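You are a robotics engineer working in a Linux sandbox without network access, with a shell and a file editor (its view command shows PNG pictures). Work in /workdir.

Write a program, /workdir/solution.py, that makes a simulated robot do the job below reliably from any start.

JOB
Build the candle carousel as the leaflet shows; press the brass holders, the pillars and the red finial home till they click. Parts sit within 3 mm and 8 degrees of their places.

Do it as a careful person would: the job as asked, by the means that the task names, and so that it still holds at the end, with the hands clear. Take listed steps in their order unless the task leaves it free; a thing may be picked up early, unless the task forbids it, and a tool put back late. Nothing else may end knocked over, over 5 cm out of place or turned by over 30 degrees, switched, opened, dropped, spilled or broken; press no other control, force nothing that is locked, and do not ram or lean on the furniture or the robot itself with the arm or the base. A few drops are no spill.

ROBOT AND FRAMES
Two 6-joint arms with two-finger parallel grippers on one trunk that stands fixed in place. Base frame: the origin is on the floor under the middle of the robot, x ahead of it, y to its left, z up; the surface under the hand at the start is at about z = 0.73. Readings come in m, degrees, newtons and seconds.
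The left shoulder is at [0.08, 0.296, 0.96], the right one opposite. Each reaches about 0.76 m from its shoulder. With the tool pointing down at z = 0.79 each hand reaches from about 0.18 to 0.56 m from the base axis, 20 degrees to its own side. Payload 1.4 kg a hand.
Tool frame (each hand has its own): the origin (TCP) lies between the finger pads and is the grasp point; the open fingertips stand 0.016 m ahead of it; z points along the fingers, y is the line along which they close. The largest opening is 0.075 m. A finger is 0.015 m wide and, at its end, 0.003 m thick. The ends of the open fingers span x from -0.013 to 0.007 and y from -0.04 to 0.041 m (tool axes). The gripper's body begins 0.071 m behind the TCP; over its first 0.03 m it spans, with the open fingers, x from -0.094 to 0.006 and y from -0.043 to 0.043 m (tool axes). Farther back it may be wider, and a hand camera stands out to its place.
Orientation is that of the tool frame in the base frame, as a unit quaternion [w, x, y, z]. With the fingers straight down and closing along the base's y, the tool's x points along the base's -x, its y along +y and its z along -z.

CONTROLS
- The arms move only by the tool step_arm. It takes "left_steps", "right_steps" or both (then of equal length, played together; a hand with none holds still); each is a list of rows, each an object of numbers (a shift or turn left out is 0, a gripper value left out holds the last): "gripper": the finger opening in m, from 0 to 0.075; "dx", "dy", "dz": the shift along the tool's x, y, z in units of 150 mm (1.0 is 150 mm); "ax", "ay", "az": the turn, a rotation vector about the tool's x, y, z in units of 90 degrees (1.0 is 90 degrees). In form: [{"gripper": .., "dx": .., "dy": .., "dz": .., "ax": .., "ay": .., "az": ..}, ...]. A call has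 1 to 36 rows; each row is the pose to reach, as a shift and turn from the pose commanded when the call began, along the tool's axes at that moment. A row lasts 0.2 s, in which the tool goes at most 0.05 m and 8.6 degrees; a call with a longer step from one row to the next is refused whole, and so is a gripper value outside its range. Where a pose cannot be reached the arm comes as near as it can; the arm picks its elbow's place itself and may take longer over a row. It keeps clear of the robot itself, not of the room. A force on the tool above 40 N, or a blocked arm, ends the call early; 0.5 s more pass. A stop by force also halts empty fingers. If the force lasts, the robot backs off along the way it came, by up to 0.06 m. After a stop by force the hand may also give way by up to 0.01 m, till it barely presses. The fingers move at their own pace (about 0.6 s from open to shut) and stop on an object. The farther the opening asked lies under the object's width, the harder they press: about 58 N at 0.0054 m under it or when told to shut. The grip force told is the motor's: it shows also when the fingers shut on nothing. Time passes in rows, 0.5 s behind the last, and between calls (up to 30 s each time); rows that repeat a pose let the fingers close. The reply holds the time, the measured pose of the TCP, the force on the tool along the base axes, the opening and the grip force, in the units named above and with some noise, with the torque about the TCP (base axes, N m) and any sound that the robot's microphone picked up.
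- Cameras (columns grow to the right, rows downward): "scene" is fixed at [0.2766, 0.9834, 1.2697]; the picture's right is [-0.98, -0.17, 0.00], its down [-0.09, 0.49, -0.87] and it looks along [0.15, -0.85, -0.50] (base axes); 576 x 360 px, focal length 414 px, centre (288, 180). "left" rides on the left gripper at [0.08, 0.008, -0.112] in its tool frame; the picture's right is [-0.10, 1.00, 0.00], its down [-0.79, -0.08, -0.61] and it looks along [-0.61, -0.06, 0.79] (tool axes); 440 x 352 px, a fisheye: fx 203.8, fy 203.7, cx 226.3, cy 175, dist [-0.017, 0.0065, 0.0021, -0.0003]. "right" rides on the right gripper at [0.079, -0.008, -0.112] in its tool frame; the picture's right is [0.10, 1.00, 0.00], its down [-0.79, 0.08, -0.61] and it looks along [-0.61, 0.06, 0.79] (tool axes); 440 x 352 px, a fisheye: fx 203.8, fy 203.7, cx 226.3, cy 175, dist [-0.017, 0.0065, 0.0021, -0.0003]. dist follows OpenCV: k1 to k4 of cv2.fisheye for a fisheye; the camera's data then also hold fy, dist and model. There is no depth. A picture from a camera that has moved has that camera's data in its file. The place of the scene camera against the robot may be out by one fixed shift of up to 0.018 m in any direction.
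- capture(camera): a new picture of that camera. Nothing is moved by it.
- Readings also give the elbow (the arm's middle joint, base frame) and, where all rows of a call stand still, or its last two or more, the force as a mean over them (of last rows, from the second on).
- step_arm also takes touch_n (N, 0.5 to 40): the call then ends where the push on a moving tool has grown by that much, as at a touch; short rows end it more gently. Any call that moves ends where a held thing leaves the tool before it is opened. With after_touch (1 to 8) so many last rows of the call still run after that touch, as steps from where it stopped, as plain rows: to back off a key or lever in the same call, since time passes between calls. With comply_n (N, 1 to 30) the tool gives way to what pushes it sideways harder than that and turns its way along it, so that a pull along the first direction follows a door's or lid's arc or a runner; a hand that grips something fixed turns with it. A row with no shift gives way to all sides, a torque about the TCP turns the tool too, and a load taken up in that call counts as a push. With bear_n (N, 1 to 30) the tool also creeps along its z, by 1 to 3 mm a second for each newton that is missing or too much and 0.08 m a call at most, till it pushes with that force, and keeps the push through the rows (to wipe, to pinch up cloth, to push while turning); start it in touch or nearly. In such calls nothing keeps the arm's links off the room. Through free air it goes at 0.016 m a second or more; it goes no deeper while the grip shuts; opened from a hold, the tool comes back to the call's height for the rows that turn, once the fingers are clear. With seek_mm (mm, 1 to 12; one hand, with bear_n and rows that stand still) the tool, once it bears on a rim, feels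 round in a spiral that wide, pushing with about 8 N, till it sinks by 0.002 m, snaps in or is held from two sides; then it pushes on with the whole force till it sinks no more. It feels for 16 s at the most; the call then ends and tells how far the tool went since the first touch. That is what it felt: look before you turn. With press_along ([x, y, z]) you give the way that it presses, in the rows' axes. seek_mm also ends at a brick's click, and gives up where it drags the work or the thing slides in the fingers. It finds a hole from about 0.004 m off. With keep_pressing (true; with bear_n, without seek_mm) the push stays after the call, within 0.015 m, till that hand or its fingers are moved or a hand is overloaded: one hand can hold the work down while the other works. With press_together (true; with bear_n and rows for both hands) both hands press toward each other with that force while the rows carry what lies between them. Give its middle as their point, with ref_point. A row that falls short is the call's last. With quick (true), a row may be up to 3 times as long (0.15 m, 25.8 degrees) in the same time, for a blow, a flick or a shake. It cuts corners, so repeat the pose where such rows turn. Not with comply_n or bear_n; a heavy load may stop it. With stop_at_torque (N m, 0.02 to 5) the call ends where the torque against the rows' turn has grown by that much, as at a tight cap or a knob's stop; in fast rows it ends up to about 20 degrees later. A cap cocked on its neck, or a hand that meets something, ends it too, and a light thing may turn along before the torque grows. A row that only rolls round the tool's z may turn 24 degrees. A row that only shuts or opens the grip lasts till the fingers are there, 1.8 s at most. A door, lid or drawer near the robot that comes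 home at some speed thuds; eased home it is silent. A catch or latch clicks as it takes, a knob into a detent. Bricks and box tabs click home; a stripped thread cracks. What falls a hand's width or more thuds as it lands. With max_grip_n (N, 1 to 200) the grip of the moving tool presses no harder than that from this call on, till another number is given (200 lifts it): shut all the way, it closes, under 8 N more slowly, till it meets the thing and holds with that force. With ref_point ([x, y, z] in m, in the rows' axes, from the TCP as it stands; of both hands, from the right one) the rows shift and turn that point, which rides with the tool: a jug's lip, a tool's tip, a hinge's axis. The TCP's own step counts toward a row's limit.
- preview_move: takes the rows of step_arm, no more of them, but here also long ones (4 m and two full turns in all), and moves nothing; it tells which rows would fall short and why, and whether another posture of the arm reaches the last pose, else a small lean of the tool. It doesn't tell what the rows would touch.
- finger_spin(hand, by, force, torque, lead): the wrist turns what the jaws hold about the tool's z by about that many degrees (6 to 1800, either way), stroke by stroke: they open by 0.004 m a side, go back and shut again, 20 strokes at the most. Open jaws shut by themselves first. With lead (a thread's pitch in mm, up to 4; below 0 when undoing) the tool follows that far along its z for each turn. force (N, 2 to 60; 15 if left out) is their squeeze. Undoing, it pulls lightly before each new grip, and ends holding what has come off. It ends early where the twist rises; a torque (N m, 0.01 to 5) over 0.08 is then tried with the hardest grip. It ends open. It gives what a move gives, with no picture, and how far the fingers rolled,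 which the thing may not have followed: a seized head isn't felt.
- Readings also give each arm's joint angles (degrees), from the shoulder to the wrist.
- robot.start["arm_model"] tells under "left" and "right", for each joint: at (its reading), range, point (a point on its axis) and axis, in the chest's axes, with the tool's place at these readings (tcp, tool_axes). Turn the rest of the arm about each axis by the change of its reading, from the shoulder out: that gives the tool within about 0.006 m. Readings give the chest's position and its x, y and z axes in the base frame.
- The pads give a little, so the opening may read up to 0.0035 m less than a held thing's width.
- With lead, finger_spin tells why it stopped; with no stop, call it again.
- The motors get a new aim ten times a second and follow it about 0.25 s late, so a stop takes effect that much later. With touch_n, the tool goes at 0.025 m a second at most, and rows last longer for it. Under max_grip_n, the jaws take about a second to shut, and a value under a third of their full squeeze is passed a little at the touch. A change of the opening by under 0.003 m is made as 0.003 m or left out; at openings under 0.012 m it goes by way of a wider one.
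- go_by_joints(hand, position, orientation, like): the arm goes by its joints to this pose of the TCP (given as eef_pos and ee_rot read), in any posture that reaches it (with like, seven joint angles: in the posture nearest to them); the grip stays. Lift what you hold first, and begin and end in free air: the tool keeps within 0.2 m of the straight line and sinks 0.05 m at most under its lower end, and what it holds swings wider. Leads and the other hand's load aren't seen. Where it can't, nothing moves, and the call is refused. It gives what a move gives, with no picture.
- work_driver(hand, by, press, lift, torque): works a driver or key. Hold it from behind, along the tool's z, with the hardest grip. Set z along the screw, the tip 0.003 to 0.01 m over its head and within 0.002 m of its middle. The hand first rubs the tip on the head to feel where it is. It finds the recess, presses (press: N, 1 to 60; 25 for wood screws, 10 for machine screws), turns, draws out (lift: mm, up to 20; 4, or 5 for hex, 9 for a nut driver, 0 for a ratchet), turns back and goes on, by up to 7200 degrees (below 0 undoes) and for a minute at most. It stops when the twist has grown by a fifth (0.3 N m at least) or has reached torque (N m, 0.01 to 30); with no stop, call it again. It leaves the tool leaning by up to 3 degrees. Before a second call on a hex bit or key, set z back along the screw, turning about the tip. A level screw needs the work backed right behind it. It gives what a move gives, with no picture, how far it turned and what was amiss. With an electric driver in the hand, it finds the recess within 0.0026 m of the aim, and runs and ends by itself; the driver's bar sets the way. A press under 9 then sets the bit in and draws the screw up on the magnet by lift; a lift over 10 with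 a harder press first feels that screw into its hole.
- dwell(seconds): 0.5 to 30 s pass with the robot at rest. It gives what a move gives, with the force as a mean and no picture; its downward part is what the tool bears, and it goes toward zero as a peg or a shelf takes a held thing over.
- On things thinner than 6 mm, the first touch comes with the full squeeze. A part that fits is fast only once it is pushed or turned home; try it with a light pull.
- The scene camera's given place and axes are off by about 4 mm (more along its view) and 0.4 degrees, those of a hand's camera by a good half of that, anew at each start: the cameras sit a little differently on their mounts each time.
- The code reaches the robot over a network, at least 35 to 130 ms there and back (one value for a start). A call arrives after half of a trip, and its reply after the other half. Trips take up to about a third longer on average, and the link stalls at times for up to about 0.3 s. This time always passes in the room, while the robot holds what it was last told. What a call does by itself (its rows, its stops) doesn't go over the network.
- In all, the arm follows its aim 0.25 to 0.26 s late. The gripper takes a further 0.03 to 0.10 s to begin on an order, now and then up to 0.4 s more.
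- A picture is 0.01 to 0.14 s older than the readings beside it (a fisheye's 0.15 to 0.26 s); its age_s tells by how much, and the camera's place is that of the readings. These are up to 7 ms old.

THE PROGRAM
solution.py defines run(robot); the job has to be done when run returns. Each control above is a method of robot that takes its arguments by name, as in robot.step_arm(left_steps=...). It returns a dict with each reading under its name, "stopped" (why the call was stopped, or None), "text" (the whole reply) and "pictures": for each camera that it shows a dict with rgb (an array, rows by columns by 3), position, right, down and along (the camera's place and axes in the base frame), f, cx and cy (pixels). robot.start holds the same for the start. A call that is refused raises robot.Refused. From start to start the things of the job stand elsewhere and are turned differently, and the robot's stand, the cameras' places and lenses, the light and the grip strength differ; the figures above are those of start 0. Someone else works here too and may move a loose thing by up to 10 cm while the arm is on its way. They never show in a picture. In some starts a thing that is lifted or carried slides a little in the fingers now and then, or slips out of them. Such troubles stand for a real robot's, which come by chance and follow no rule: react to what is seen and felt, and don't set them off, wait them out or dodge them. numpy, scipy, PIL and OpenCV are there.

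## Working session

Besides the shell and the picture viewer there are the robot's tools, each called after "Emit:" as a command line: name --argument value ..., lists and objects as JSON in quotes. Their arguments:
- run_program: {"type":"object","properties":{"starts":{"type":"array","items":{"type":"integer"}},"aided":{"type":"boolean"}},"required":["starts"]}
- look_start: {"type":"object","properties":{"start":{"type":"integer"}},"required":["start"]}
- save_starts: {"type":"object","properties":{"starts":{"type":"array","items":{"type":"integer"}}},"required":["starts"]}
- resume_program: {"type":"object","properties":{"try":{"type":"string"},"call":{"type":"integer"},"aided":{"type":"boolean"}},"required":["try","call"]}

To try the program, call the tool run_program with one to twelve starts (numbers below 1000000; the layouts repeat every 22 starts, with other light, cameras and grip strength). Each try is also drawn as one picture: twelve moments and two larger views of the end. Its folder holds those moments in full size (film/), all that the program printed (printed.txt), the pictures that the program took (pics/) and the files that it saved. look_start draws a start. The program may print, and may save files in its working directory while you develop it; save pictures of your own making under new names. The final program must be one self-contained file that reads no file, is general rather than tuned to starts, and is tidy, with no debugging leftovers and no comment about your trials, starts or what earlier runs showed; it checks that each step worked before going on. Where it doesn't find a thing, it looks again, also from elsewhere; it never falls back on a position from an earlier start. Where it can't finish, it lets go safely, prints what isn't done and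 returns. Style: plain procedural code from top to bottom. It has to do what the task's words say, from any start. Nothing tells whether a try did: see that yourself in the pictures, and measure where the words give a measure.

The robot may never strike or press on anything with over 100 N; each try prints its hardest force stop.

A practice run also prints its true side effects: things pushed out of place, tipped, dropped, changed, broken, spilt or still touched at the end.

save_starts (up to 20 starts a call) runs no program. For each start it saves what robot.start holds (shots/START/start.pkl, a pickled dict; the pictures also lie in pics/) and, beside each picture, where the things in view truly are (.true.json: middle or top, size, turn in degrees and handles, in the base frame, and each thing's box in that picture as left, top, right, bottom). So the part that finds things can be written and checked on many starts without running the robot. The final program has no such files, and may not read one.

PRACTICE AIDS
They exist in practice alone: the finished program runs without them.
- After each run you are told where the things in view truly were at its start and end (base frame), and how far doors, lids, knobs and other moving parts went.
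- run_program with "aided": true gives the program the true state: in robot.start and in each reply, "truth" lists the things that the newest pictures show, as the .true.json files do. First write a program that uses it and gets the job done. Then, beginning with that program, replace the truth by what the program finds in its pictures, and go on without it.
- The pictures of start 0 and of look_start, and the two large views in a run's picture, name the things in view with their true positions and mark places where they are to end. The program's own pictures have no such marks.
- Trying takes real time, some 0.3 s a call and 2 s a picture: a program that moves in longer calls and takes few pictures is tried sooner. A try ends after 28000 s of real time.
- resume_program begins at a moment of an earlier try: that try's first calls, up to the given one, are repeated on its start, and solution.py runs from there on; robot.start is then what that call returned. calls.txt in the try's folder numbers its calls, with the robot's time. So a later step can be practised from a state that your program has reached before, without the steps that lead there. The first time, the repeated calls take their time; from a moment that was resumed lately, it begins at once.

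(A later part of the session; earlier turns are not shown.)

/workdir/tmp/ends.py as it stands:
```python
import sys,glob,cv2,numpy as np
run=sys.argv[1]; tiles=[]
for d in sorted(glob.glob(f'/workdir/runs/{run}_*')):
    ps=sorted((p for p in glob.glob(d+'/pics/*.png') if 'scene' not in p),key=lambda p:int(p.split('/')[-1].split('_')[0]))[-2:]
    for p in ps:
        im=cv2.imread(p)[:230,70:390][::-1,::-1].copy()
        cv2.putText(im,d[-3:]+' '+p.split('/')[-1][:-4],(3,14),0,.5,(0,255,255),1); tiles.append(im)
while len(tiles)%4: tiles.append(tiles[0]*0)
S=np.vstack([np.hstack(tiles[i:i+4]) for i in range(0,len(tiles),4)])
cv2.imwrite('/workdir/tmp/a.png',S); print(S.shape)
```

Emit:
run_program --starts '[207,208,209,210,211,212,213,214,215,216,217,218]'

```text
start 207: the program ran to its end; ended at 1856 s after 1078 calls; force stops 0; side effects: none; picture: runs/039_start207/film.png
truly, at the start (base frame, m): carousel base middle [0.475, 0.17, 0.757], turned -90.0 degrees; small candle middle [0.33, 0.0, 0.774], turned -90.0 degrees; small candle middle [0.33, -0.06, 0.774], turned -90.0 degrees; small candle middle [0.33, -0.12, 0.774], turned -90.0 degrees; small candle middle [0.33, -0.18, 0.774], turned -90.0 degrees; white turntable middle [0.571, -0.229, 0.835], turned 164.0 degrees; wooden fir middle [0.294, -0.129, 0.772], turned -95.0 degrees; wooden fir middle [0.413, -0.197, 0.772], turned 98.0 degrees; wooden fir middle [0.338, 0.084, 0.772], turned -178.0 degrees; red crossbar middle [0.593, -0.07, 0.759], turned -90.0 degrees; fan wheel middle [0.51, 0.44, 0.757], turned -90.0 degrees; turned pillar middle [0.5, 0.005, 0.815], turned -90.0 degrees; turned pillar middle [0.5, -0.06, 0.815], turned -90.0 degrees; brass candle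 holder middle [0.371, 0.511, 0.756], turned 114.0 degrees; brass candle holder middle [0.257, 0.186, 0.744], turned 75.0 degrees; brass candle holder middle [0.289, 0.357, 0.756], turned -29.0 degrees
truly, at the end (base frame, m): carousel base middle [0.475, 0.17, 0.757], turned -90.0 degrees; small candle middle [0.535, 0.108, 0.799], turned -52.0 degrees; small candle middle [0.536, 0.231, 0.799], turned -52.0 degrees; small candle middle [0.413, 0.109, 0.799], turned -122.0 degrees; small candle middle [0.414, 0.231, 0.799], turned -19.0 degrees; white turntable middle [0.475, 0.169, 0.841], turned 27.0 degrees; wooden fir middle [0.488, 0.142, 0.804], turned 48.0 degrees; wooden fir middle [0.444, 0.171, 0.804], turned 179.0 degrees; wooden fir middle [0.492, 0.196, 0.804], turned 65.0 degrees; red crossbar middle [0.475, 0.17, 0.883], turned -90.0 degrees; fan wheel middle [0.474, 0.169, 0.909], turned -130.0 degrees; turned pillar middle [0.474, 0.104, 0.821], turned -100.0 degrees; turned pillar middle [0.475, 0.236, 0.821], turned -21.0 degrees; brass candle holder middle [0.413, 0.109, 0.768], turned -7.0 degrees; brass candle holder middle [0.414, 0.231, 0.768], turned -166.0 degrees; brass candle holder middle [0.536, 0.23, 0.768], turned 53.0 degrees

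start 208: the program ran to its end; ended at 1805 s after 971 calls; force stops 0; side effects: none; picture: runs/039_start208/film.png
truly, at the start (base frame, m): carousel base middle [0.525, 0.02, 0.757], turned -90.0 degrees; small candle middle [0.38, -0.15, 0.774], turned -90.0 degrees; small candle middle [0.38, -0.21, 0.774], turned -90.0 degrees; small candle middle [0.38, -0.27, 0.774], turned -90.0 degrees; small candle middle [0.38, -0.33, 0.774], turned -90.0 degrees; white turntable middle [0.55, -0.31, 0.837], turned -90.0 degrees; wooden fir middle [0.346, 0.041, 0.772], turned -118.0 degrees; wooden fir middle [0.341, -0.345, 0.772], turned -37.0 degrees; wooden fir middle [0.517, -0.238, 0.753], turned 53.0 degrees; red crossbar middle [0.643, -0.22, 0.759], turned -90.0 degrees; fan wheel middle [0.588, 0.37, 0.757], turned 172.0 degrees; turned pillar middle [0.55, -0.145, 0.815], turned -90.0 degrees; turned pillar middle [0.55, -0.21, 0.815], turned -90.0 degrees; brass candle holder middle [0.426, 0.346, 0.755], turned -86.0 degrees; brass candle holder middle [0.339, 0.102, 0.756], turned 134.0 degrees; brass candle holder middle [0.353, 0.227, 0.755], turned 110.0 degrees
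truly, at the end (base frame, m): carousel base middle [0.525, 0.02, 0.757], turned -90.0 degrees; small candle middle [0.585, 0.081, 0.799], turned -110.0 degrees; small candle middle [0.464, 0.081, 0.799], turned -101.0 degrees; small candle middle [0.463, -0.041, 0.799], turned 113.0 degrees; small candle middle [0.585, -0.042, 0.799], turned -57.0 degrees; white turntable middle [0.525, 0.02, 0.841], turned 36.0 degrees; wooden fir middle [0.542, -0.005, 0.804], turned 103.0 degrees; wooden fir middle [0.536, 0.049, 0.804], turned 169.0 degrees; wooden fir middle [0.494, 0.017, 0.804], turned 174.0 degrees; red crossbar middle [0.525, 0.02, 0.883], turned -90.0 degrees; fan wheel middle [0.525, 0.021, 0.909], turned 84.0 degrees; turned pillar middle [0.525, 0.086, 0.821], turned -71.0 degrees; turned pillar middle [0.524, -0.046, 0.821], turned -76.0 degrees; brass candle holder middle [0.586, 0.081, 0.768], turned -106.0 degrees; brass candle holder middle [0.585, -0.041, 0.768], turned 68.0 degrees; brass candle holder middle [0.464, 0.081, 0.768], turned -20.0 degrees

start 209: the program ran to its end; ended at 1609 s after 890 calls; force stops 0; side effects: none; picture: runs/039_start209/film.png
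truly, at the start (base frame, m): carousel base middle [0.425, 0.17, 0.757], turned -90.0 degrees; small candle middle [0.28, 0.0, 0.774], turned -90.0 degrees; small candle middle [0.28, -0.06, 0.774], turned -90.0 degrees; small candle middle [0.28, -0.12, 0.774], turned -90.0 degrees; small candle middle [0.28, -0.18, 0.774], turned -90.0 degrees; white turntable middle [0.509, -0.238, 0.823], turned 176.0 degrees; wooden fir middle [0.279, 0.269, 0.772], turned 95.0 degrees; wooden fir middle [0.241, 0.106, 0.772], turned 92.0 degrees; wooden fir middle [0.382, -0.059, 0.772], turned 155.0 degrees; red crossbar middle [0.543, -0.07, 0.759], turned -90.0 degrees; fan wheel middle [0.46, 0.44, 0.757], turned -90.0 degrees; turned pillar middle [0.45, 0.005, 0.815], turned -90.0 degrees; turned pillar middle [0.45, -0.06, 0.815], turned -90.0 degrees; brass candle holder middle [0.326, 0.523, 0.756], turned -42.0 degrees; brass candle holder middle [0.265, 0.582, 0.743], turned 1.0 degrees; brass candle holder middle [0.241, 0.518, 0.756], turned 58.0 degrees
truly, at the end (base frame, m): carousel base middle [0.422, 0.171, 0.757], turned -90.0 degrees; small candle middle [0.483, 0.11, 0.799], turned -50.0 degrees; small candle middle [0.483, 0.232, 0.799], turned -52.0 degrees; small candle middle [0.361, 0.11, 0.799], turned 140.0 degrees; small candle middle [0.361, 0.231, 0.799], turned 21.0 degrees; white turntable middle [0.422, 0.171, 0.841], turned 34.0 degrees; wooden fir middle [0.44, 0.145, 0.804], turned -50.0 degrees; wooden fir middle [0.436, 0.199, 0.804], turned 164.0 degrees; wooden fir middle [0.391, 0.168, 0.804], turned -30.0 degrees; red crossbar middle [0.423, 0.171, 0.883], turned -90.0 degrees; fan wheel middle [0.422, 0.171, 0.909], turned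 -134.0 degrees; turned pillar middle [0.422, 0.105, 0.821], turned -110.0 degrees; turned pillar middle [0.422, 0.237, 0.821], turned -83.0 degrees; brass candle holder middle [0.483, 0.232, 0.768], turned 48.0 degrees; brass candle holder middle [0.361, 0.232, 0.768], turned -167.0 degrees; brass candle holder middle [0.483, 0.11, 0.768], turned 169.0 degrees

start 210: the program ran to its end; ended at 1774 s after 984 calls; force stops 0; side effects: none; picture: runs/039_start210/film.png
truly, at the start (base frame, m): carousel base middle [0.525, 0.17, 0.757], turned -90.0 degrees; small candle middle [0.38, 0.0, 0.774], turned -90.0 degrees; small candle middle [0.38, -0.06, 0.774], turned -90.0 degrees; small candle middle [0.38, -0.12, 0.774], turned -90.0 degrees; small candle middle [0.38, -0.18, 0.774], turned -90.0 degrees; white turntable middle [0.554, -0.286, 0.812], turned 123.0 degrees; wooden fir middle [0.384, 0.119, 0.772], turned 9.0 degrees; wooden fir middle [0.54, -0.109, 0.772], turned -4.0 degrees; wooden fir middle [0.458, -0.15, 0.772], turned 3.0 degrees; red crossbar middle [0.643, -0.07, 0.759], turned -90.0 degrees; fan wheel middle [0.56, 0.44, 0.757], turned -90.0 degrees; turned pillar middle [0.55, 0.005, 0.815], turned -90.0 degrees; turned pillar middle [0.55, -0.06, 0.815], turned -90.0 degrees; brass candle holder middle [0.453, 0.568, 0.756], turned 108.0 degrees; brass candle holder middle [0.323, 0.503, 0.743], turned -85.0 degrees; brass candle holder middle [0.418, 0.404, 0.755], turned 56.0 degrees
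truly, at the end (base frame, m): carousel base middle [0.524, 0.17, 0.757], turned -90.0 degrees; small candle middle [0.585, 0.231, 0.799], turned -50.0 degrees; small candle middle [0.585, 0.11, 0.798], turned -59.0 degrees; small candle middle [0.463, 0.231, 0.799], turned -130.0 degrees; small candle middle [0.463, 0.109, 0.798], turned -38.0 degrees; white turntable middle [0.524, 0.17, 0.841], turned 26.0 degrees; wooden fir middle [0.541, 0.196, 0.804], turned -121.0 degrees; wooden fir middle [0.494, 0.172, 0.804], turned 71.0 degrees; wooden fir middle [0.537, 0.142, 0.804], turned -144.0 degrees; red crossbar middle [0.525, 0.171, 0.883], turned -90.0 degrees; fan wheel middle [0.525, 0.169, 0.909], turned -129.0 degrees; turned pillar middle [0.524, 0.236, 0.821], turned -71.0 degrees; turned pillar middle [0.524, 0.104, 0.821], turned -49.0 degrees; brass candle holder middle [0.585, 0.231, 0.768], turned 67.0 degrees; brass candle holder middle [0.463, 0.231, 0.768], turned -49.0 degrees; brass candle holder middle [0.463, 0.109, 0.767], turned 65.0 degrees

start 211: the program ran to its end; ended at 1681 s after 924 calls; force stops 0; side effects: none; picture: runs/039_start211/film.png
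truly, at the start (base frame, m): carousel base middle [0.525, 0.07, 0.757], turned -90.0 degrees; small candle middle [0.38, -0.1, 0.774], turned -90.0 degrees; small candle middle [0.38, -0.16, 0.774], turned -90.0 degrees; small candle middle [0.38, -0.22, 0.774], turned -90.0 degrees; small candle middle [0.38, -0.28, 0.774], turned -90.0 degrees; white turntable middle [0.55, -0.26, 0.837], turned -90.0 degrees; wooden fir middle [0.343, -0.072, 0.772], turned 73.0 degrees; wooden fir middle [0.49, -0.071, 0.772], turned 133.0 degrees; wooden fir middle [0.427, -0.205, 0.772], turned -70.0 degrees; red crossbar middle [0.643, -0.17, 0.759], turned -90.0 degrees; fan wheel middle [0.57, 0.42, 0.757], turned 172.0 degrees; turned pillar middle [0.55, -0.095, 0.815], turned -90.0 degrees; turned pillar middle [0.55, -0.16, 0.815], turned -90.0 degrees; brass candle holder middle [0.339, 0.134, 0.756], turned 16.0 degrees; brass candle holder middle [0.307, 0.378, 0.744], turned -106.0 degrees; brass candle holder middle [0.355, 0.258, 0.756], turned 66.0 degrees
truly, at the end (base frame, m): carousel base middle [0.524, 0.068, 0.757], turned -88.0 degrees; small candle middle [0.586, 0.008, 0.799], turned 15.0 degrees; small candle middle [0.583, 0.131, 0.799], turned -111.0 degrees; small candle middle [0.464, 0.005, 0.799], turned -38.0 degrees; small candle middle [0.461, 0.127, 0.799], turned 11.0 degrees; white turntable middle [0.524, 0.068, 0.841], turned 38.0 degrees; wooden fir middle [0.542, 0.044, 0.804], turned -119.0 degrees; wooden fir middle [0.535, 0.097, 0.804], turned 27.0 degrees; wooden fir middle [0.494, 0.063, 0.804], turned -76.0 degrees; red crossbar middle [0.524, 0.067, 0.883], turned -88.0 degrees; fan wheel middle [0.524, 0.067, 0.909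], turned 143.0 degrees; turned pillar middle [0.522, 0.134, 0.821], turned -49.0 degrees; turned pillar middle [0.525, 0.002, 0.821], turned -72.0 degrees; brass candle holder middle [0.583, 0.13, 0.768], turned 91.0 degrees; brass candle holder middle [0.461, 0.127, 0.768], turned 6.0 degrees; brass candle holder middle [0.464, 0.005, 0.768], turned -74.0 degrees

start 212: the program ran to its end; ended at 1749 s after 954 calls; force stops 0; side effects: none; picture: runs/039_start212/film.png
truly, at the start (base frame, m): carousel base middle [0.525, 0.02, 0.757], turned -90.0 degrees; small candle middle [0.38, -0.15, 0.774], turned -90.0 degrees; small candle middle [0.38, -0.21, 0.774], turned -90.0 degrees; small candle middle [0.38, -0.27, 0.774], turned -90.0 degrees; small candle middle [0.38, -0.33, 0.774], turned -90.0 degrees; white turntable middle [0.553, -0.434, 0.812], turned 77.0 degrees; wooden fir middle [0.417, -0.141, 0.772], turned -159.0 degrees; wooden fir middle [0.38, 0.026, 0.772], turned -124.0 degrees; wooden fir middle [0.446, -0.309, 0.772], turned 118.0 degrees; red crossbar middle [0.643, -0.22, 0.759], turned -90.0 degrees; fan wheel middle [0.565, 0.335, 0.757], turned -7.0 degrees; turned pillar middle [0.55, -0.145, 0.815], turned -90.0 degrees; turned pillar middle [0.55, -0.21, 0.815], turned -90.0 degrees; brass candle holder middle [0.433, 0.384, 0.756], turned -171.0 degrees; brass candle holder middle [0.306, 0.186, 0.744], turned 79.0 degrees; brass candle holder middle [0.363, 0.137, 0.756], turned 157.0 degrees
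truly, at the end (base frame, m): carousel base middle [0.524, 0.019, 0.757], turned -89.0 degrees; small candle middle [0.585, -0.041, 0.799], turned 34.0 degrees; small candle middle [0.584, 0.081, 0.799], turned -101.0 degrees; small candle middle [0.463, -0.042, 0.799], turned -38.0 degrees; small candle middle [0.462, 0.08, 0.799], turned -71.0 degrees; white turntable middle [0.524, 0.02, 0.841], turned -89.0 degrees; wooden fir middle [0.493, 0.019, 0.804], turned 176.0 degrees; wooden fir middle [0.54, -0.007, 0.804], turned -27.0 degrees; wooden fir middle [0.54, 0.047, 0.804], turned -83.0 degrees; red crossbar middle [0.525, 0.02, 0.883], turned -90.0 degrees; fan wheel middle [0.524, 0.02, 0.909], turned -103.0 degrees; turned pillar middle [0.524, 0.085, 0.821], turned -90.0 degrees; turned pillar middle [0.525, -0.047, 0.821], turned -74.0 degrees; brass candle holder middle [0.585, 0.081, 0.768], turned -166.0 degrees; brass candle holder middle [0.463, 0.08, 0.768], turned -101.0 degrees; brass candle holder middle [0.586, -0.041, 0.768], turned 128.0 degrees

start 213: the program ran to its end; ended at 1834 s after 1020 calls; force stops 0; side effects: none; picture: runs/039_start213/film.png
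truly, at the start (base frame, m): carousel base middle [0.525, 0.12, 0.757], turned -90.0 degrees; small candle middle [0.38, -0.05, 0.774], turned -90.0 degrees; small candle middle [0.38, -0.11, 0.774], turned -90.0 degrees; small candle middle [0.38, -0.17, 0.774], turned -90.0 degrees; small candle middle [0.38, -0.23, 0.774], turned -90.0 degrees; white turntable middle [0.565, -0.288, 0.823], turned 77.0 degrees; wooden fir middle [0.5, -0.112, 0.772], turned -14.0 degrees; wooden fir middle [0.347, -0.016, 0.772], turned -175.0 degrees; wooden fir middle [0.513, -0.068, 0.772], turned -76.0 degrees; red crossbar middle [0.643, -0.12, 0.759], turned -90.0 degrees; fan wheel middle [0.555, 0.432, 0.757], turned 111.0 degrees; turned pillar middle [0.55, -0.045, 0.815], turned -90.0 degrees; turned pillar middle [0.55, -0.11, 0.815], turned -90.0 degrees; brass candle holder middle [0.36, 0.235, 0.756], turned 173.0 degrees; brass candle holder middle [0.341, 0.519, 0.756], turned 52.0 degrees; brass candle holder middle [0.323, 0.299, 0.743], turned 138.0 degrees
truly, at the end (base frame, m): carousel base middle [0.524, 0.119, 0.757], turned -91.0 degrees; small candle middle [0.585, 0.179, 0.799], turned -51.0 degrees; small candle middle [0.462, 0.059, 0.799], turned -132.0 degrees; small candle middle [0.463, 0.181, 0.799], turned -30.0 degrees; small candle middle [0.583, 0.057, 0.799], turned -89.0 degrees; white turntable middle [0.523, 0.119, 0.841], turned -93.0 degrees; wooden fir middle [0.493, 0.121, 0.804], turned 46.0 degrees; wooden fir middle [0.537, 0.092, 0.804], turned 33.0 degrees; wooden fir middle [0.541, 0.145, 0.804], turned -157.0 degrees; red crossbar middle [0.524, 0.119, 0.883], turned -91.0 degrees; fan wheel middle [0.524, 0.119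, 0.909], turned 79.0 degrees; turned pillar middle [0.525, 0.185, 0.821], turned -39.0 degrees; turned pillar middle [0.523, 0.053, 0.821], turned -69.0 degrees; brass candle holder middle [0.586, 0.179, 0.768], turned 89.0 degrees; brass candle holder middle [0.584, 0.057, 0.768], turned 53.0 degrees; brass candle holder middle [0.462, 0.059, 0.768], turned -174.0 degrees

start 214: the program ran to its end; ended at 1724 s after 966 calls; force stops 0; side effects: none; picture: runs/039_start214/film.png
truly, at the start (base frame, m): carousel base middle [0.475, 0.17, 0.757], turned -90.0 degrees; small candle middle [0.33, 0.0, 0.774], turned -90.0 degrees; small candle middle [0.33, -0.06, 0.774], turned -90.0 degrees; small candle middle [0.33, -0.12, 0.774], turned -90.0 degrees; small candle middle [0.33, -0.18, 0.774], turned -90.0 degrees; white turntable middle [0.5, -0.16, 0.837], turned -90.0 degrees; wooden fir middle [0.293, -0.066, 0.772], turned -79.0 degrees; wooden fir middle [0.431, -0.059, 0.772], turned 127.0 degrees; wooden fir middle [0.286, -0.179, 0.772], turned -66.0 degrees; red crossbar middle [0.593, -0.07, 0.759], turned -90.0 degrees; fan wheel middle [0.51, 0.44, 0.757], turned -90.0 degrees; turned pillar middle [0.5, 0.005, 0.815], turned -90.0 degrees; turned pillar middle [0.5, -0.06, 0.815], turned -90.0 degrees; brass candle holder middle [0.408, 0.595, 0.744], turned 50.0 degrees; brass candle holder middle [0.272, 0.372, 0.743], turned -138.0 degrees; brass candle holder middle [0.337, 0.561, 0.756], turned 140.0 degrees
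truly, at the end (base frame, m): carousel base middle [0.473, 0.17, 0.757], turned -91.0 degrees; small candle middle [0.535, 0.23, 0.799], turned -52.0 degrees; small candle middle [0.533, 0.108, 0.799], turned -49.0 degrees; small candle middle [0.413, 0.232, 0.799], turned 51.0 degrees; small candle middle [0.411, 0.11, 0.799], turned 22.0 degrees; white turntable middle [0.473, 0.17, 0.841], turned 35.0 degrees; wooden fir middle [0.49, 0.144, 0.804], turned -101.0 degrees; wooden fir middle [0.486, 0.198, 0.804], turned 179.0 degrees; wooden fir middle [0.443, 0.167, 0.804], turned 29.0 degrees; red crossbar middle [0.474, 0.17, 0.883], turned -91.0 degrees; fan wheel middle [0.472, 0.169, 0.909], turned -123.0 degrees; turned pillar middle [0.474, 0.236, 0.821], turned -89.0 degrees; turned pillar middle [0.472, 0.104, 0.821], turned -72.0 degrees; brass candle holder middle [0.411, 0.11, 0.768], turned 180.0 degrees; brass candle holder middle [0.413, 0.232, 0.768], turned -51.0 degrees; brass candle holder middle [0.533, 0.109, 0.768], turned 26.0 degrees

start 215: the program ran to its end; ended at 1681 s after 931 calls; force stops 0; side effects: none; picture: runs/039_start215/film.png
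truly, at the start (base frame, m): carousel base middle [0.525, 0.12, 0.757], turned -90.0 degrees; small candle middle [0.38, -0.05, 0.774], turned -90.0 degrees; small candle middle [0.38, -0.11, 0.774], turned -90.0 degrees; small candle middle [0.38, -0.17, 0.774], turned -90.0 degrees; small candle middle [0.38, -0.23, 0.774], turned -90.0 degrees; white turntable middle [0.605, -0.341, 0.812], turned 142.0 degrees; wooden fir middle [0.502, -0.078, 0.772], turned 131.0 degrees; wooden fir middle [0.44, -0.267, 0.772], turned 42.0 degrees; wooden fir middle [0.375, -0.275, 0.772], turned -15.0 degrees; red crossbar middle [0.643, -0.12, 0.759], turned -90.0 degrees; fan wheel middle [0.574, 0.465, 0.757], turned 64.0 degrees; turned pillar middle [0.55, -0.045, 0.815], turned -90.0 degrees; turned pillar middle [0.55, -0.11, 0.815], turned -90.0 degrees; brass candle holder middle [0.362, 0.451, 0.755], turned -46.0 degrees; brass candle holder middle [0.352, 0.519, 0.756], turned 127.0 degrees; brass candle holder middle [0.365, 0.19, 0.756], turned -44.0 degrees
truly, at the end (base frame, m): carousel base middle [0.525, 0.12, 0.757], turned -90.0 degrees; small candle middle [0.586, 0.181, 0.799], turned -52.0 degrees; small candle middle [0.464, 0.059, 0.8], turned -135.0 degrees; small candle middle [0.586, 0.059, 0.799], turned 11.0 degrees; small candle middle [0.463, 0.181, 0.799], turned 2.0 degrees; white turntable middle [0.525, 0.12, 0.841], turned -81.0 degrees; wooden fir middle [0.544, 0.096, 0.804], turned -57.0 degrees; wooden fir middle [0.537, 0.149, 0.804], turned -81.0 degrees; wooden fir middle [0.495, 0.115, 0.805], turned -47.0 degrees; red crossbar middle [0.526, 0.121, 0.883], turned -90.0 degrees; fan wheel middle [0.526, 0.12, 0.909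], turned 28.0 degrees; turned pillar middle [0.525, 0.186, 0.821], turned -40.0 degrees; turned pillar middle [0.525, 0.054, 0.821], turned -70.0 degrees; brass candle holder middle [0.464, 0.181, 0.768], turned -137.0 degrees; brass candle holder middle [0.586, 0.059, 0.768], turned 126.0 degrees; brass candle holder middle [0.586, 0.181, 0.768], turned -112.0 degrees

start 216: the program ran to its end; ended at 1700 s after 964 calls; force stops 0; side effects: none; picture: runs/039_start216/film.png
truly, at the start (base frame, m): carousel base middle [0.525, 0.12, 0.757], turned -90.0 degrees; small candle middle [0.38, -0.05, 0.774], turned -90.0 degrees; small candle middle [0.38, -0.11, 0.774], turned -90.0 degrees; small candle middle [0.38, -0.17, 0.774], turned -90.0 degrees; small candle middle [0.38, -0.23, 0.774], turned -90.0 degrees; white turntable middle [0.556, -0.305, 0.812], turned 173.0 degrees; wooden fir middle [0.382, 0.06, 0.772], turned -156.0 degrees; wooden fir middle [0.499, -0.105, 0.772], turned 145.0 degrees; wooden fir middle [0.364, 0.003, 0.772], turned -53.0 degrees; red crossbar middle [0.643, -0.12, 0.759], turned -90.0 degrees; fan wheel middle [0.56, 0.39, 0.757], turned -90.0 degrees; turned pillar middle [0.55, -0.045, 0.815], turned -90.0 degrees; turned pillar middle [0.55, -0.11, 0.815], turned -90.0 degrees; brass candle holder middle [0.353, 0.451, 0.756], turned -137.0 degrees; brass candle holder middle [0.301, 0.286, 0.744], turned 105.0 degrees; brass candle holder middle [0.441, 0.348, 0.756], turned 95.0 degrees
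truly, at the end (base frame, m): carousel base middle [0.525, 0.119, 0.757], turned -90.0 degrees; small candle middle [0.585, 0.18, 0.799], turned -51.0 degrees; small candle middle [0.585, 0.058, 0.799], turned 12.0 degrees; small candle middle [0.463, 0.18, 0.799], turned -19.0 degrees; small candle middle [0.464, 0.058, 0.799], turned -38.0 degrees; white turntable middle [0.525, 0.119, 0.841], turned 32.0 degrees; wooden fir middle [0.54, 0.093, 0.804], turned 86.0 degrees; wooden fir middle [0.494, 0.118, 0.804], turned -153.0 degrees; wooden fir middle [0.539, 0.147, 0.804], turned 9.0 degrees; red crossbar middle [0.525, 0.119, 0.883], turned -90.0 degrees; fan wheel middle [0.525, 0.118, 0.909], turned -118.0 degrees; turned pillar middle [0.525, 0.185, 0.821], turned -98.0 degrees; turned pillar middle [0.525, 0.053, 0.821], turned -71.0 degrees; brass candle holder middle [0.464, 0.18, 0.768], turned 128.0 degrees; brass candle holder middle [0.464, 0.058, 0.768], turned -135.0 degrees; brass candle holder middle [0.586, 0.18, 0.768], turned 34.0 degrees

start 217: the program ran to its end; ended at 2029 s after 1093 calls; force stops 0; side effects: none; picture: runs/039_start217/film.png
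truly, at the start (base frame, m): carousel base middle [0.575, 0.02, 0.757], turned -90.0 degrees; small candle middle [0.43, -0.15, 0.774], turned -90.0 degrees; small candle middle [0.43, -0.21, 0.774], turned -90.0 degrees; small candle middle [0.43, -0.27, 0.774], turned -90.0 degrees; small candle middle [0.43, -0.33, 0.774], turned -90.0 degrees; white turntable middle [0.668, -0.385, 0.823], turned -84.0 degrees; wooden fir middle [0.413, 0.012, 0.772], turned -118.0 degrees; wooden fir middle [0.389, -0.063, 0.772], turned -71.0 degrees; wooden fir middle [0.477, -0.179, 0.772], turned 58.0 degrees; red crossbar middle [0.693, -0.22, 0.759], turned -90.0 degrees; fan wheel middle [0.61, 0.29, 0.757], turned -90.0 degrees; turned pillar middle [0.6, -0.145, 0.815], turned -90.0 degrees; turned pillar middle [0.6, -0.21, 0.815], turned -90.0 degrees; brass candle holder middle [0.36, 0.346, 0.744], turned -99.0 degrees; brass candle holder middle [0.409, 0.294, 0.755], turned 167.0 degrees; brass candle holder middle [0.353, 0.19, 0.744], turned -101.0 degrees
truly, at the end (base frame, m): carousel base middle [0.574, 0.021, 0.757], turned -91.0 degrees; small candle middle [0.635, 0.082, 0.799], turned -118.0 degrees; small candle middle [0.634, -0.041, 0.799], turned 20.0 degrees; small candle middle [0.513, -0.039, 0.799], turned -77.0 degrees; small candle middle [0.514, 0.083, 0.799], turned 11.0 degrees; white turntable middle [0.577, 0.019, 0.841], turned 35.0 degrees; wooden fir middle [0.589, 0.048, 0.805], turned -148.0 degrees; wooden fir middle [0.594, -0.006, 0.803], turned 136.0 degrees; wooden fir middle [0.545, 0.018, 0.805], turned 46.0 degrees; red crossbar middle [0.649, -0.279, 0.747], turned -95.0 degrees; fan wheel middle [0.61, 0.29,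 0.757], turned -90.0 degrees; turned pillar middle [0.575, 0.087, 0.821], turned -32.0 degrees; turned pillar middle [0.574, -0.045, 0.821], turned -72.0 degrees; brass candle holder middle [0.636, 0.082, 0.768], turned 107.0 degrees; brass candle holder middle [0.514, 0.083, 0.768], turned 41.0 degrees; brass candle holder middle [0.635, -0.04, 0.768], turned 132.0 degrees
Stuck at the crossbar step. Not in place: fan, crossbar, finial

start 218: the program ran to its end; ended at 1938 s after 1124 calls; force stops 0; side effects: none; picture: runs/039_start218/film.png
truly, at the start (base frame, m): carousel base middle [0.525, 0.07, 0.757], turned -90.0 degrees; small candle middle [0.38, -0.1, 0.774], turned -90.0 degrees; small candle middle [0.38, -0.16, 0.774], turned -90.0 degrees; small candle middle [0.38, -0.22, 0.774], turned -90.0 degrees; small candle middle [0.38, -0.28, 0.774], turned -90.0 degrees; white turntable middle [0.55, -0.26, 0.837], turned -90.0 degrees; wooden fir middle [0.422, -0.068, 0.772], turned -100.0 degrees; wooden fir middle [0.325, -0.065, 0.76], turned 0.0 degrees; wooden fir middle [0.374, 0.08, 0.772], turned -61.0 degrees; red crossbar middle [0.643, -0.17, 0.759], turned -90.0 degrees; fan wheel middle [0.56, 0.34, 0.757], turned -90.0 degrees; turned pillar middle [0.55, -0.095, 0.815], turned -90.0 degrees; turned pillar middle [0.55, -0.16, 0.815], turned -90.0 degrees; brass candle holder middle [0.339, 0.361, 0.756], turned -70.0 degrees; brass candle holder middle [0.449, 0.483, 0.743], turned -20.0 degrees; brass candle holder middle [0.36, 0.199, 0.756], turned 150.0 degrees
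truly, at the end (base frame, m): carousel base middle [0.525, 0.071, 0.757], turned -90.0 degrees; small candle middle [0.586, 0.132, 0.799], turned -50.0 degrees; small candle middle [0.464, 0.01, 0.8], turned 10.0 degrees; small candle middle [0.463, 0.132, 0.798], turned 21.0 degrees; small candle middle [0.586, 0.01, 0.799], turned -80.0 degrees; white turntable middle [0.525, 0.071, 0.841], turned 31.0 degrees; wooden fir middle [0.494, 0.07, 0.804], turned -4.0 degrees; wooden fir middle [0.539, 0.098, 0.804], turned -84.0 degrees; wooden fir middle [0.541, 0.045, 0.804], turned 64.0 degrees; red crossbar middle [0.525, 0.07, 0.883], turned -90.0 degrees; fan wheel middle [0.525, 0.071, 0.909], turned -125.0 degrees; turned pillar middle [0.525, 0.137, 0.821], turned -110.0 degrees; turned pillar middle [0.525, 0.005, 0.821], turned -71.0 degrees; brass candle holder middle [0.586, 0.132, 0.768], turned -22.0 degrees; brass candle holder middle [0.464, 0.132, 0.767], turned -126.0 degrees; brass candle holder middle [0.586, 0.01, 0.768], turned 124.0 degrees
```

```bash
cd /workdir && for d in runs/039_*; do echo "$d: $(cat $d/printed.txt)"; done; python tmp/ends.py 039; ls runs/039_start217 runs/039_start217/film; ls runs/039_start217/pics | wc -l; tail -5 runs/039_start217/calls.txt
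```

```text
runs/039_start207: 
runs/039_start208: 
runs/039_start209: 
runs/039_start210: 
runs/039_start211: 
runs/039_start212: 
runs/039_start213: 
runs/039_start214: 
runs/039_start215: 
runs/039_start216: 
runs/039_start217: Stuck at the crossbar step. Not in place: fan, crossbar, finial
runs/039_start218: 
(1380, 1280, 3)
runs/039_start217:
calls.txt
film
film.png
pics
printed.txt
solution.py

runs/039_start217/film:
00_0s.png
01_59s.png
02_118s.png
03_177s.png
04_284s.png
05_453s.png
06_715s.png
07_931s.png
08_1149s.png
09_1348s.png
10_1666s.png
11_2029s.png
524
1089 2020.2 s step_arm
1090 2021.2 s dwell
1091 2021.2 s capture
1092 2022.2 s preview_move
1093 2028.5 s step_arm
```

View /workdir/tmp/a.png

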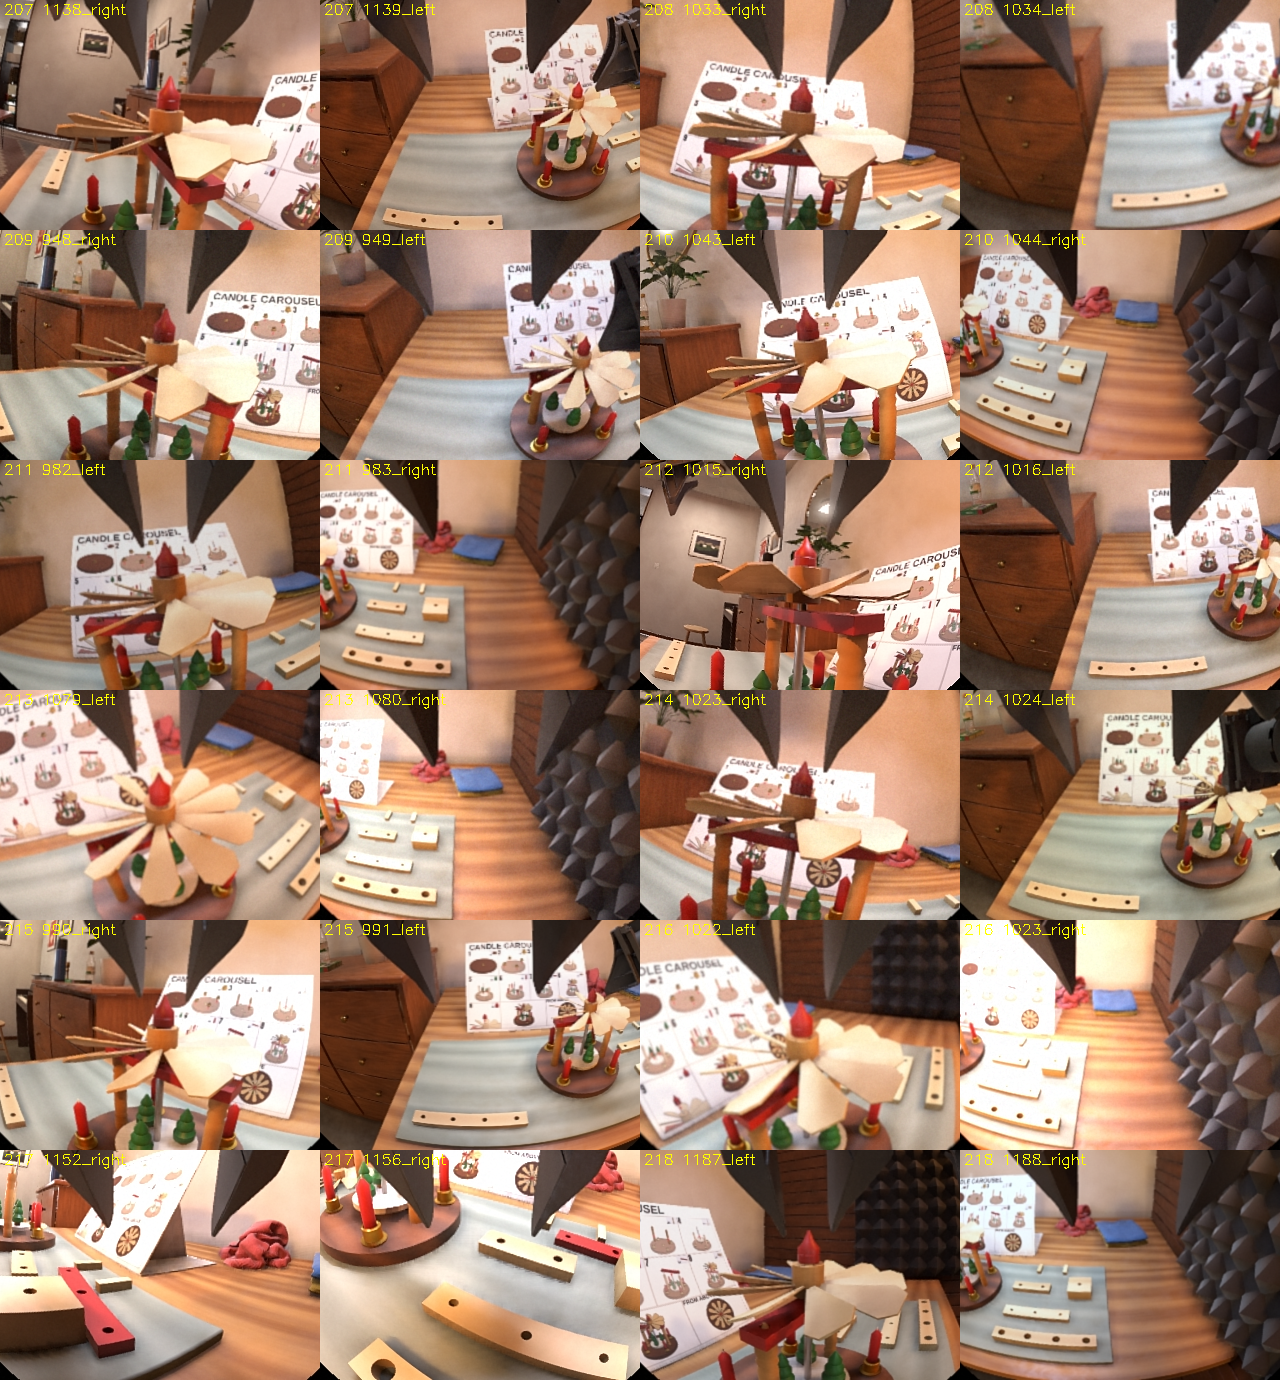

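View /workdir/runs/039_start217/film.png

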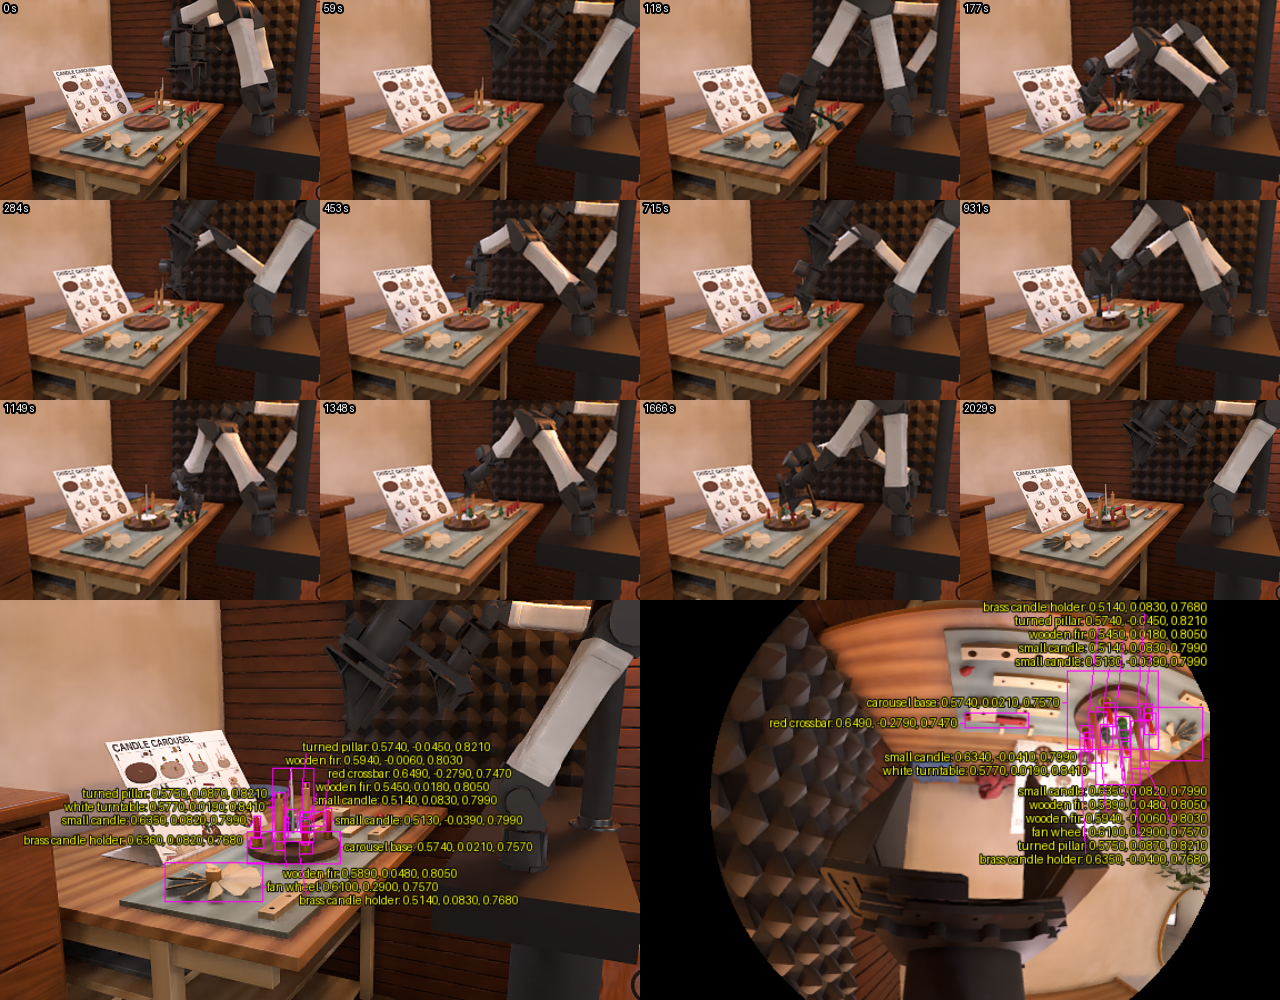

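```bash
cd /workdir && ls runs/039_start217/pics | grep png | tail -40 | tr '\n' ' '; cat > tmp/sheet.py <<'E'
import sys,glob,cv2,numpy as np
fs=sorted(glob.glob('/workdir/runs/%s/pics/*.png'%sys.argv[1]),key=lambda f:int(f.split('/')[-1].split('_')[0]))
a,b=int(sys.argv[2]),int(sys.argv[3])
fs=fs[a:b] if b else fs[a:]
ims=[]
for f in fs:
    im=cv2.resize(cv2.imread(f),(330,264)); cv2.putText(im,f.split('/')[-1][:-4],(2,14),0,.5,(0,255,255),1); ims.append(im)
while len(ims)%4: ims.append(ims[0]*0)
cv2.imwrite('/workdir/tmp/a.png',np.vstack([np.hstack(ims[i:i+4]) for i in range(0,len(ims),4)]))
E
python tmp/sheet.py 039_start217 -24 0; tail -110 runs/039_start217/calls.txt | tr '\n' ';'
```

```text
850_right.png 855_right.png 860_right.png 867_right.png 868_left.png 871_right.png 872_left.png 878_right.png 879_left.png 883_right.png 884_left.png 890_left.png 893_left.png 899_left.png 906_left.png 907_right.png 910_left.png 911_right.png 918_left.png 919_right.png 923_left.png 924_right.png 931_right.png 934_right.png 939_right.png 948_right.png 949_left.png 952_right.png 953_left.png 961_right.png 962_left.png 966_right.png 967_left.png 974_right.png 977_right.png 982_right.png 990_right.png 991_left.png 995_right.png 996_left.png 984 1750.1 s step_arm;985 1751.1 s dwell;986 1751.2 s capture;987 1751.3 s capture;988 1752.8 s step_arm;989 1753.9 s step_arm;990 1755.1 s step_arm;991 1756.2 s step_arm;992 1757.5 s step_arm;993 1762.7 s step_arm;994 1764.2 s step_arm;995 1765.2 s dwell;996 1765.3 s capture;997 1765.5 s capture;998 1768.4 s step_arm;999 1769.6 s step_arm;1000 1770.7 s dwell;1001 1770.7 s capture;1002 1771.0 s capture;1003 1773.1 s step_arm;1004 1775.0 s step_arm;1005 1776.1 s dwell;1006 1776.1 s capture;1007 1776.3 s capture;1008 1783.8 s preview_move;1009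 1791.0 s step_arm;1010 1791.0 s preview_move;1011 1795.8 s step_arm;1012 1796.8 s dwell;1013 1796.9 s capture;1014 1802.5 s step_arm;1015 1803.6 s dwell;1016 1803.6 s capture;1017 1804.9 s step_arm;1018 1806.1 s step_arm;1019 1807.7 s step_arm;1020 1810.2 s step_arm;1021 1811.3 s dwell;1022 1811.3 s capture;1023 1816.7 s preview_move;1024 1821.8 s step_arm;1025 1822.6 s go_by_joints;1026 1823.3 s go_by_joints;1027 1824.9 s step_arm;1028 1829.5 s preview_move;1029 1832.6 s step_arm;1030 1833.7 s dwell;1031 1833.7 s capture;1032 1833.9 s preview_move;1033 1835.5 s step_arm;1034 1836.5 s dwell;1035 1836.6 s capture;1036 1841.3 s preview_move;1037 1846.6 s step_arm;1038 1847.7 s dwell;1039 1847.8 s capture;1040 1853.5 s preview_move;1041 1859.9 s step_arm;1042 1861.0 s dwell;1043 1861.0 s capture;1044 1867.9 s preview_move;1045 1872.4 s step_arm;1046 1873.5 s dwell;1047 1873.5 s capture;1048 1882.2 s preview_move;1049 1887.8 s step_arm;1050 1888.9 s dwell;1051 1889.1 s capture;1052 1898.5 s preview_move;1053 1903.8 s step_arm;1054 1904.9 s dwell;1055 1905.1 s capture;1056 1915.6 s preview_move;1057 1922.8 s step_arm;1058 1923.8 s dwell;1059 1923.8 s capture;1060 1924.3 s preview_move;1061 1929.8 s step_arm;1062 1930.9 s dwell;1063 1930.9 s capture;1064 1931.1 s preview_move;1065 1933.7 s step_arm;1066 1934.8 s dwell;1067 1934.8 s capture;1068 1940.0 s preview_move;1069 1944.8 s step_arm;1070 1945.8 s dwell;1071 1945.9 s capture;1072 1953.2 s preview_move;1073 1958.6 s step_arm;1074 1959.6 s dwell;1075 1959.7 s capture;1076 1966.7 s preview_move;1077 1972.3 s step_arm;1078 1973.3 s dwell;1079 1973.4 s capture;1080 1982.6 s preview_move;1081 1987.6 s step_arm;1082 1988.7 s dwell;1083 1988.7 s capture;1084 1998.8 s preview_move;1085 2003.8 s step_arm;1086 2004.8 s dwell;1087 2004.9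 s capture;1088 2015.4 s preview_move;1089 2020.2 s step_arm;1090 2021.2 s dwell;1091 2021.2 s capture;1092 2022.2 s preview_move;1093 2028.5 s step_arm;
```

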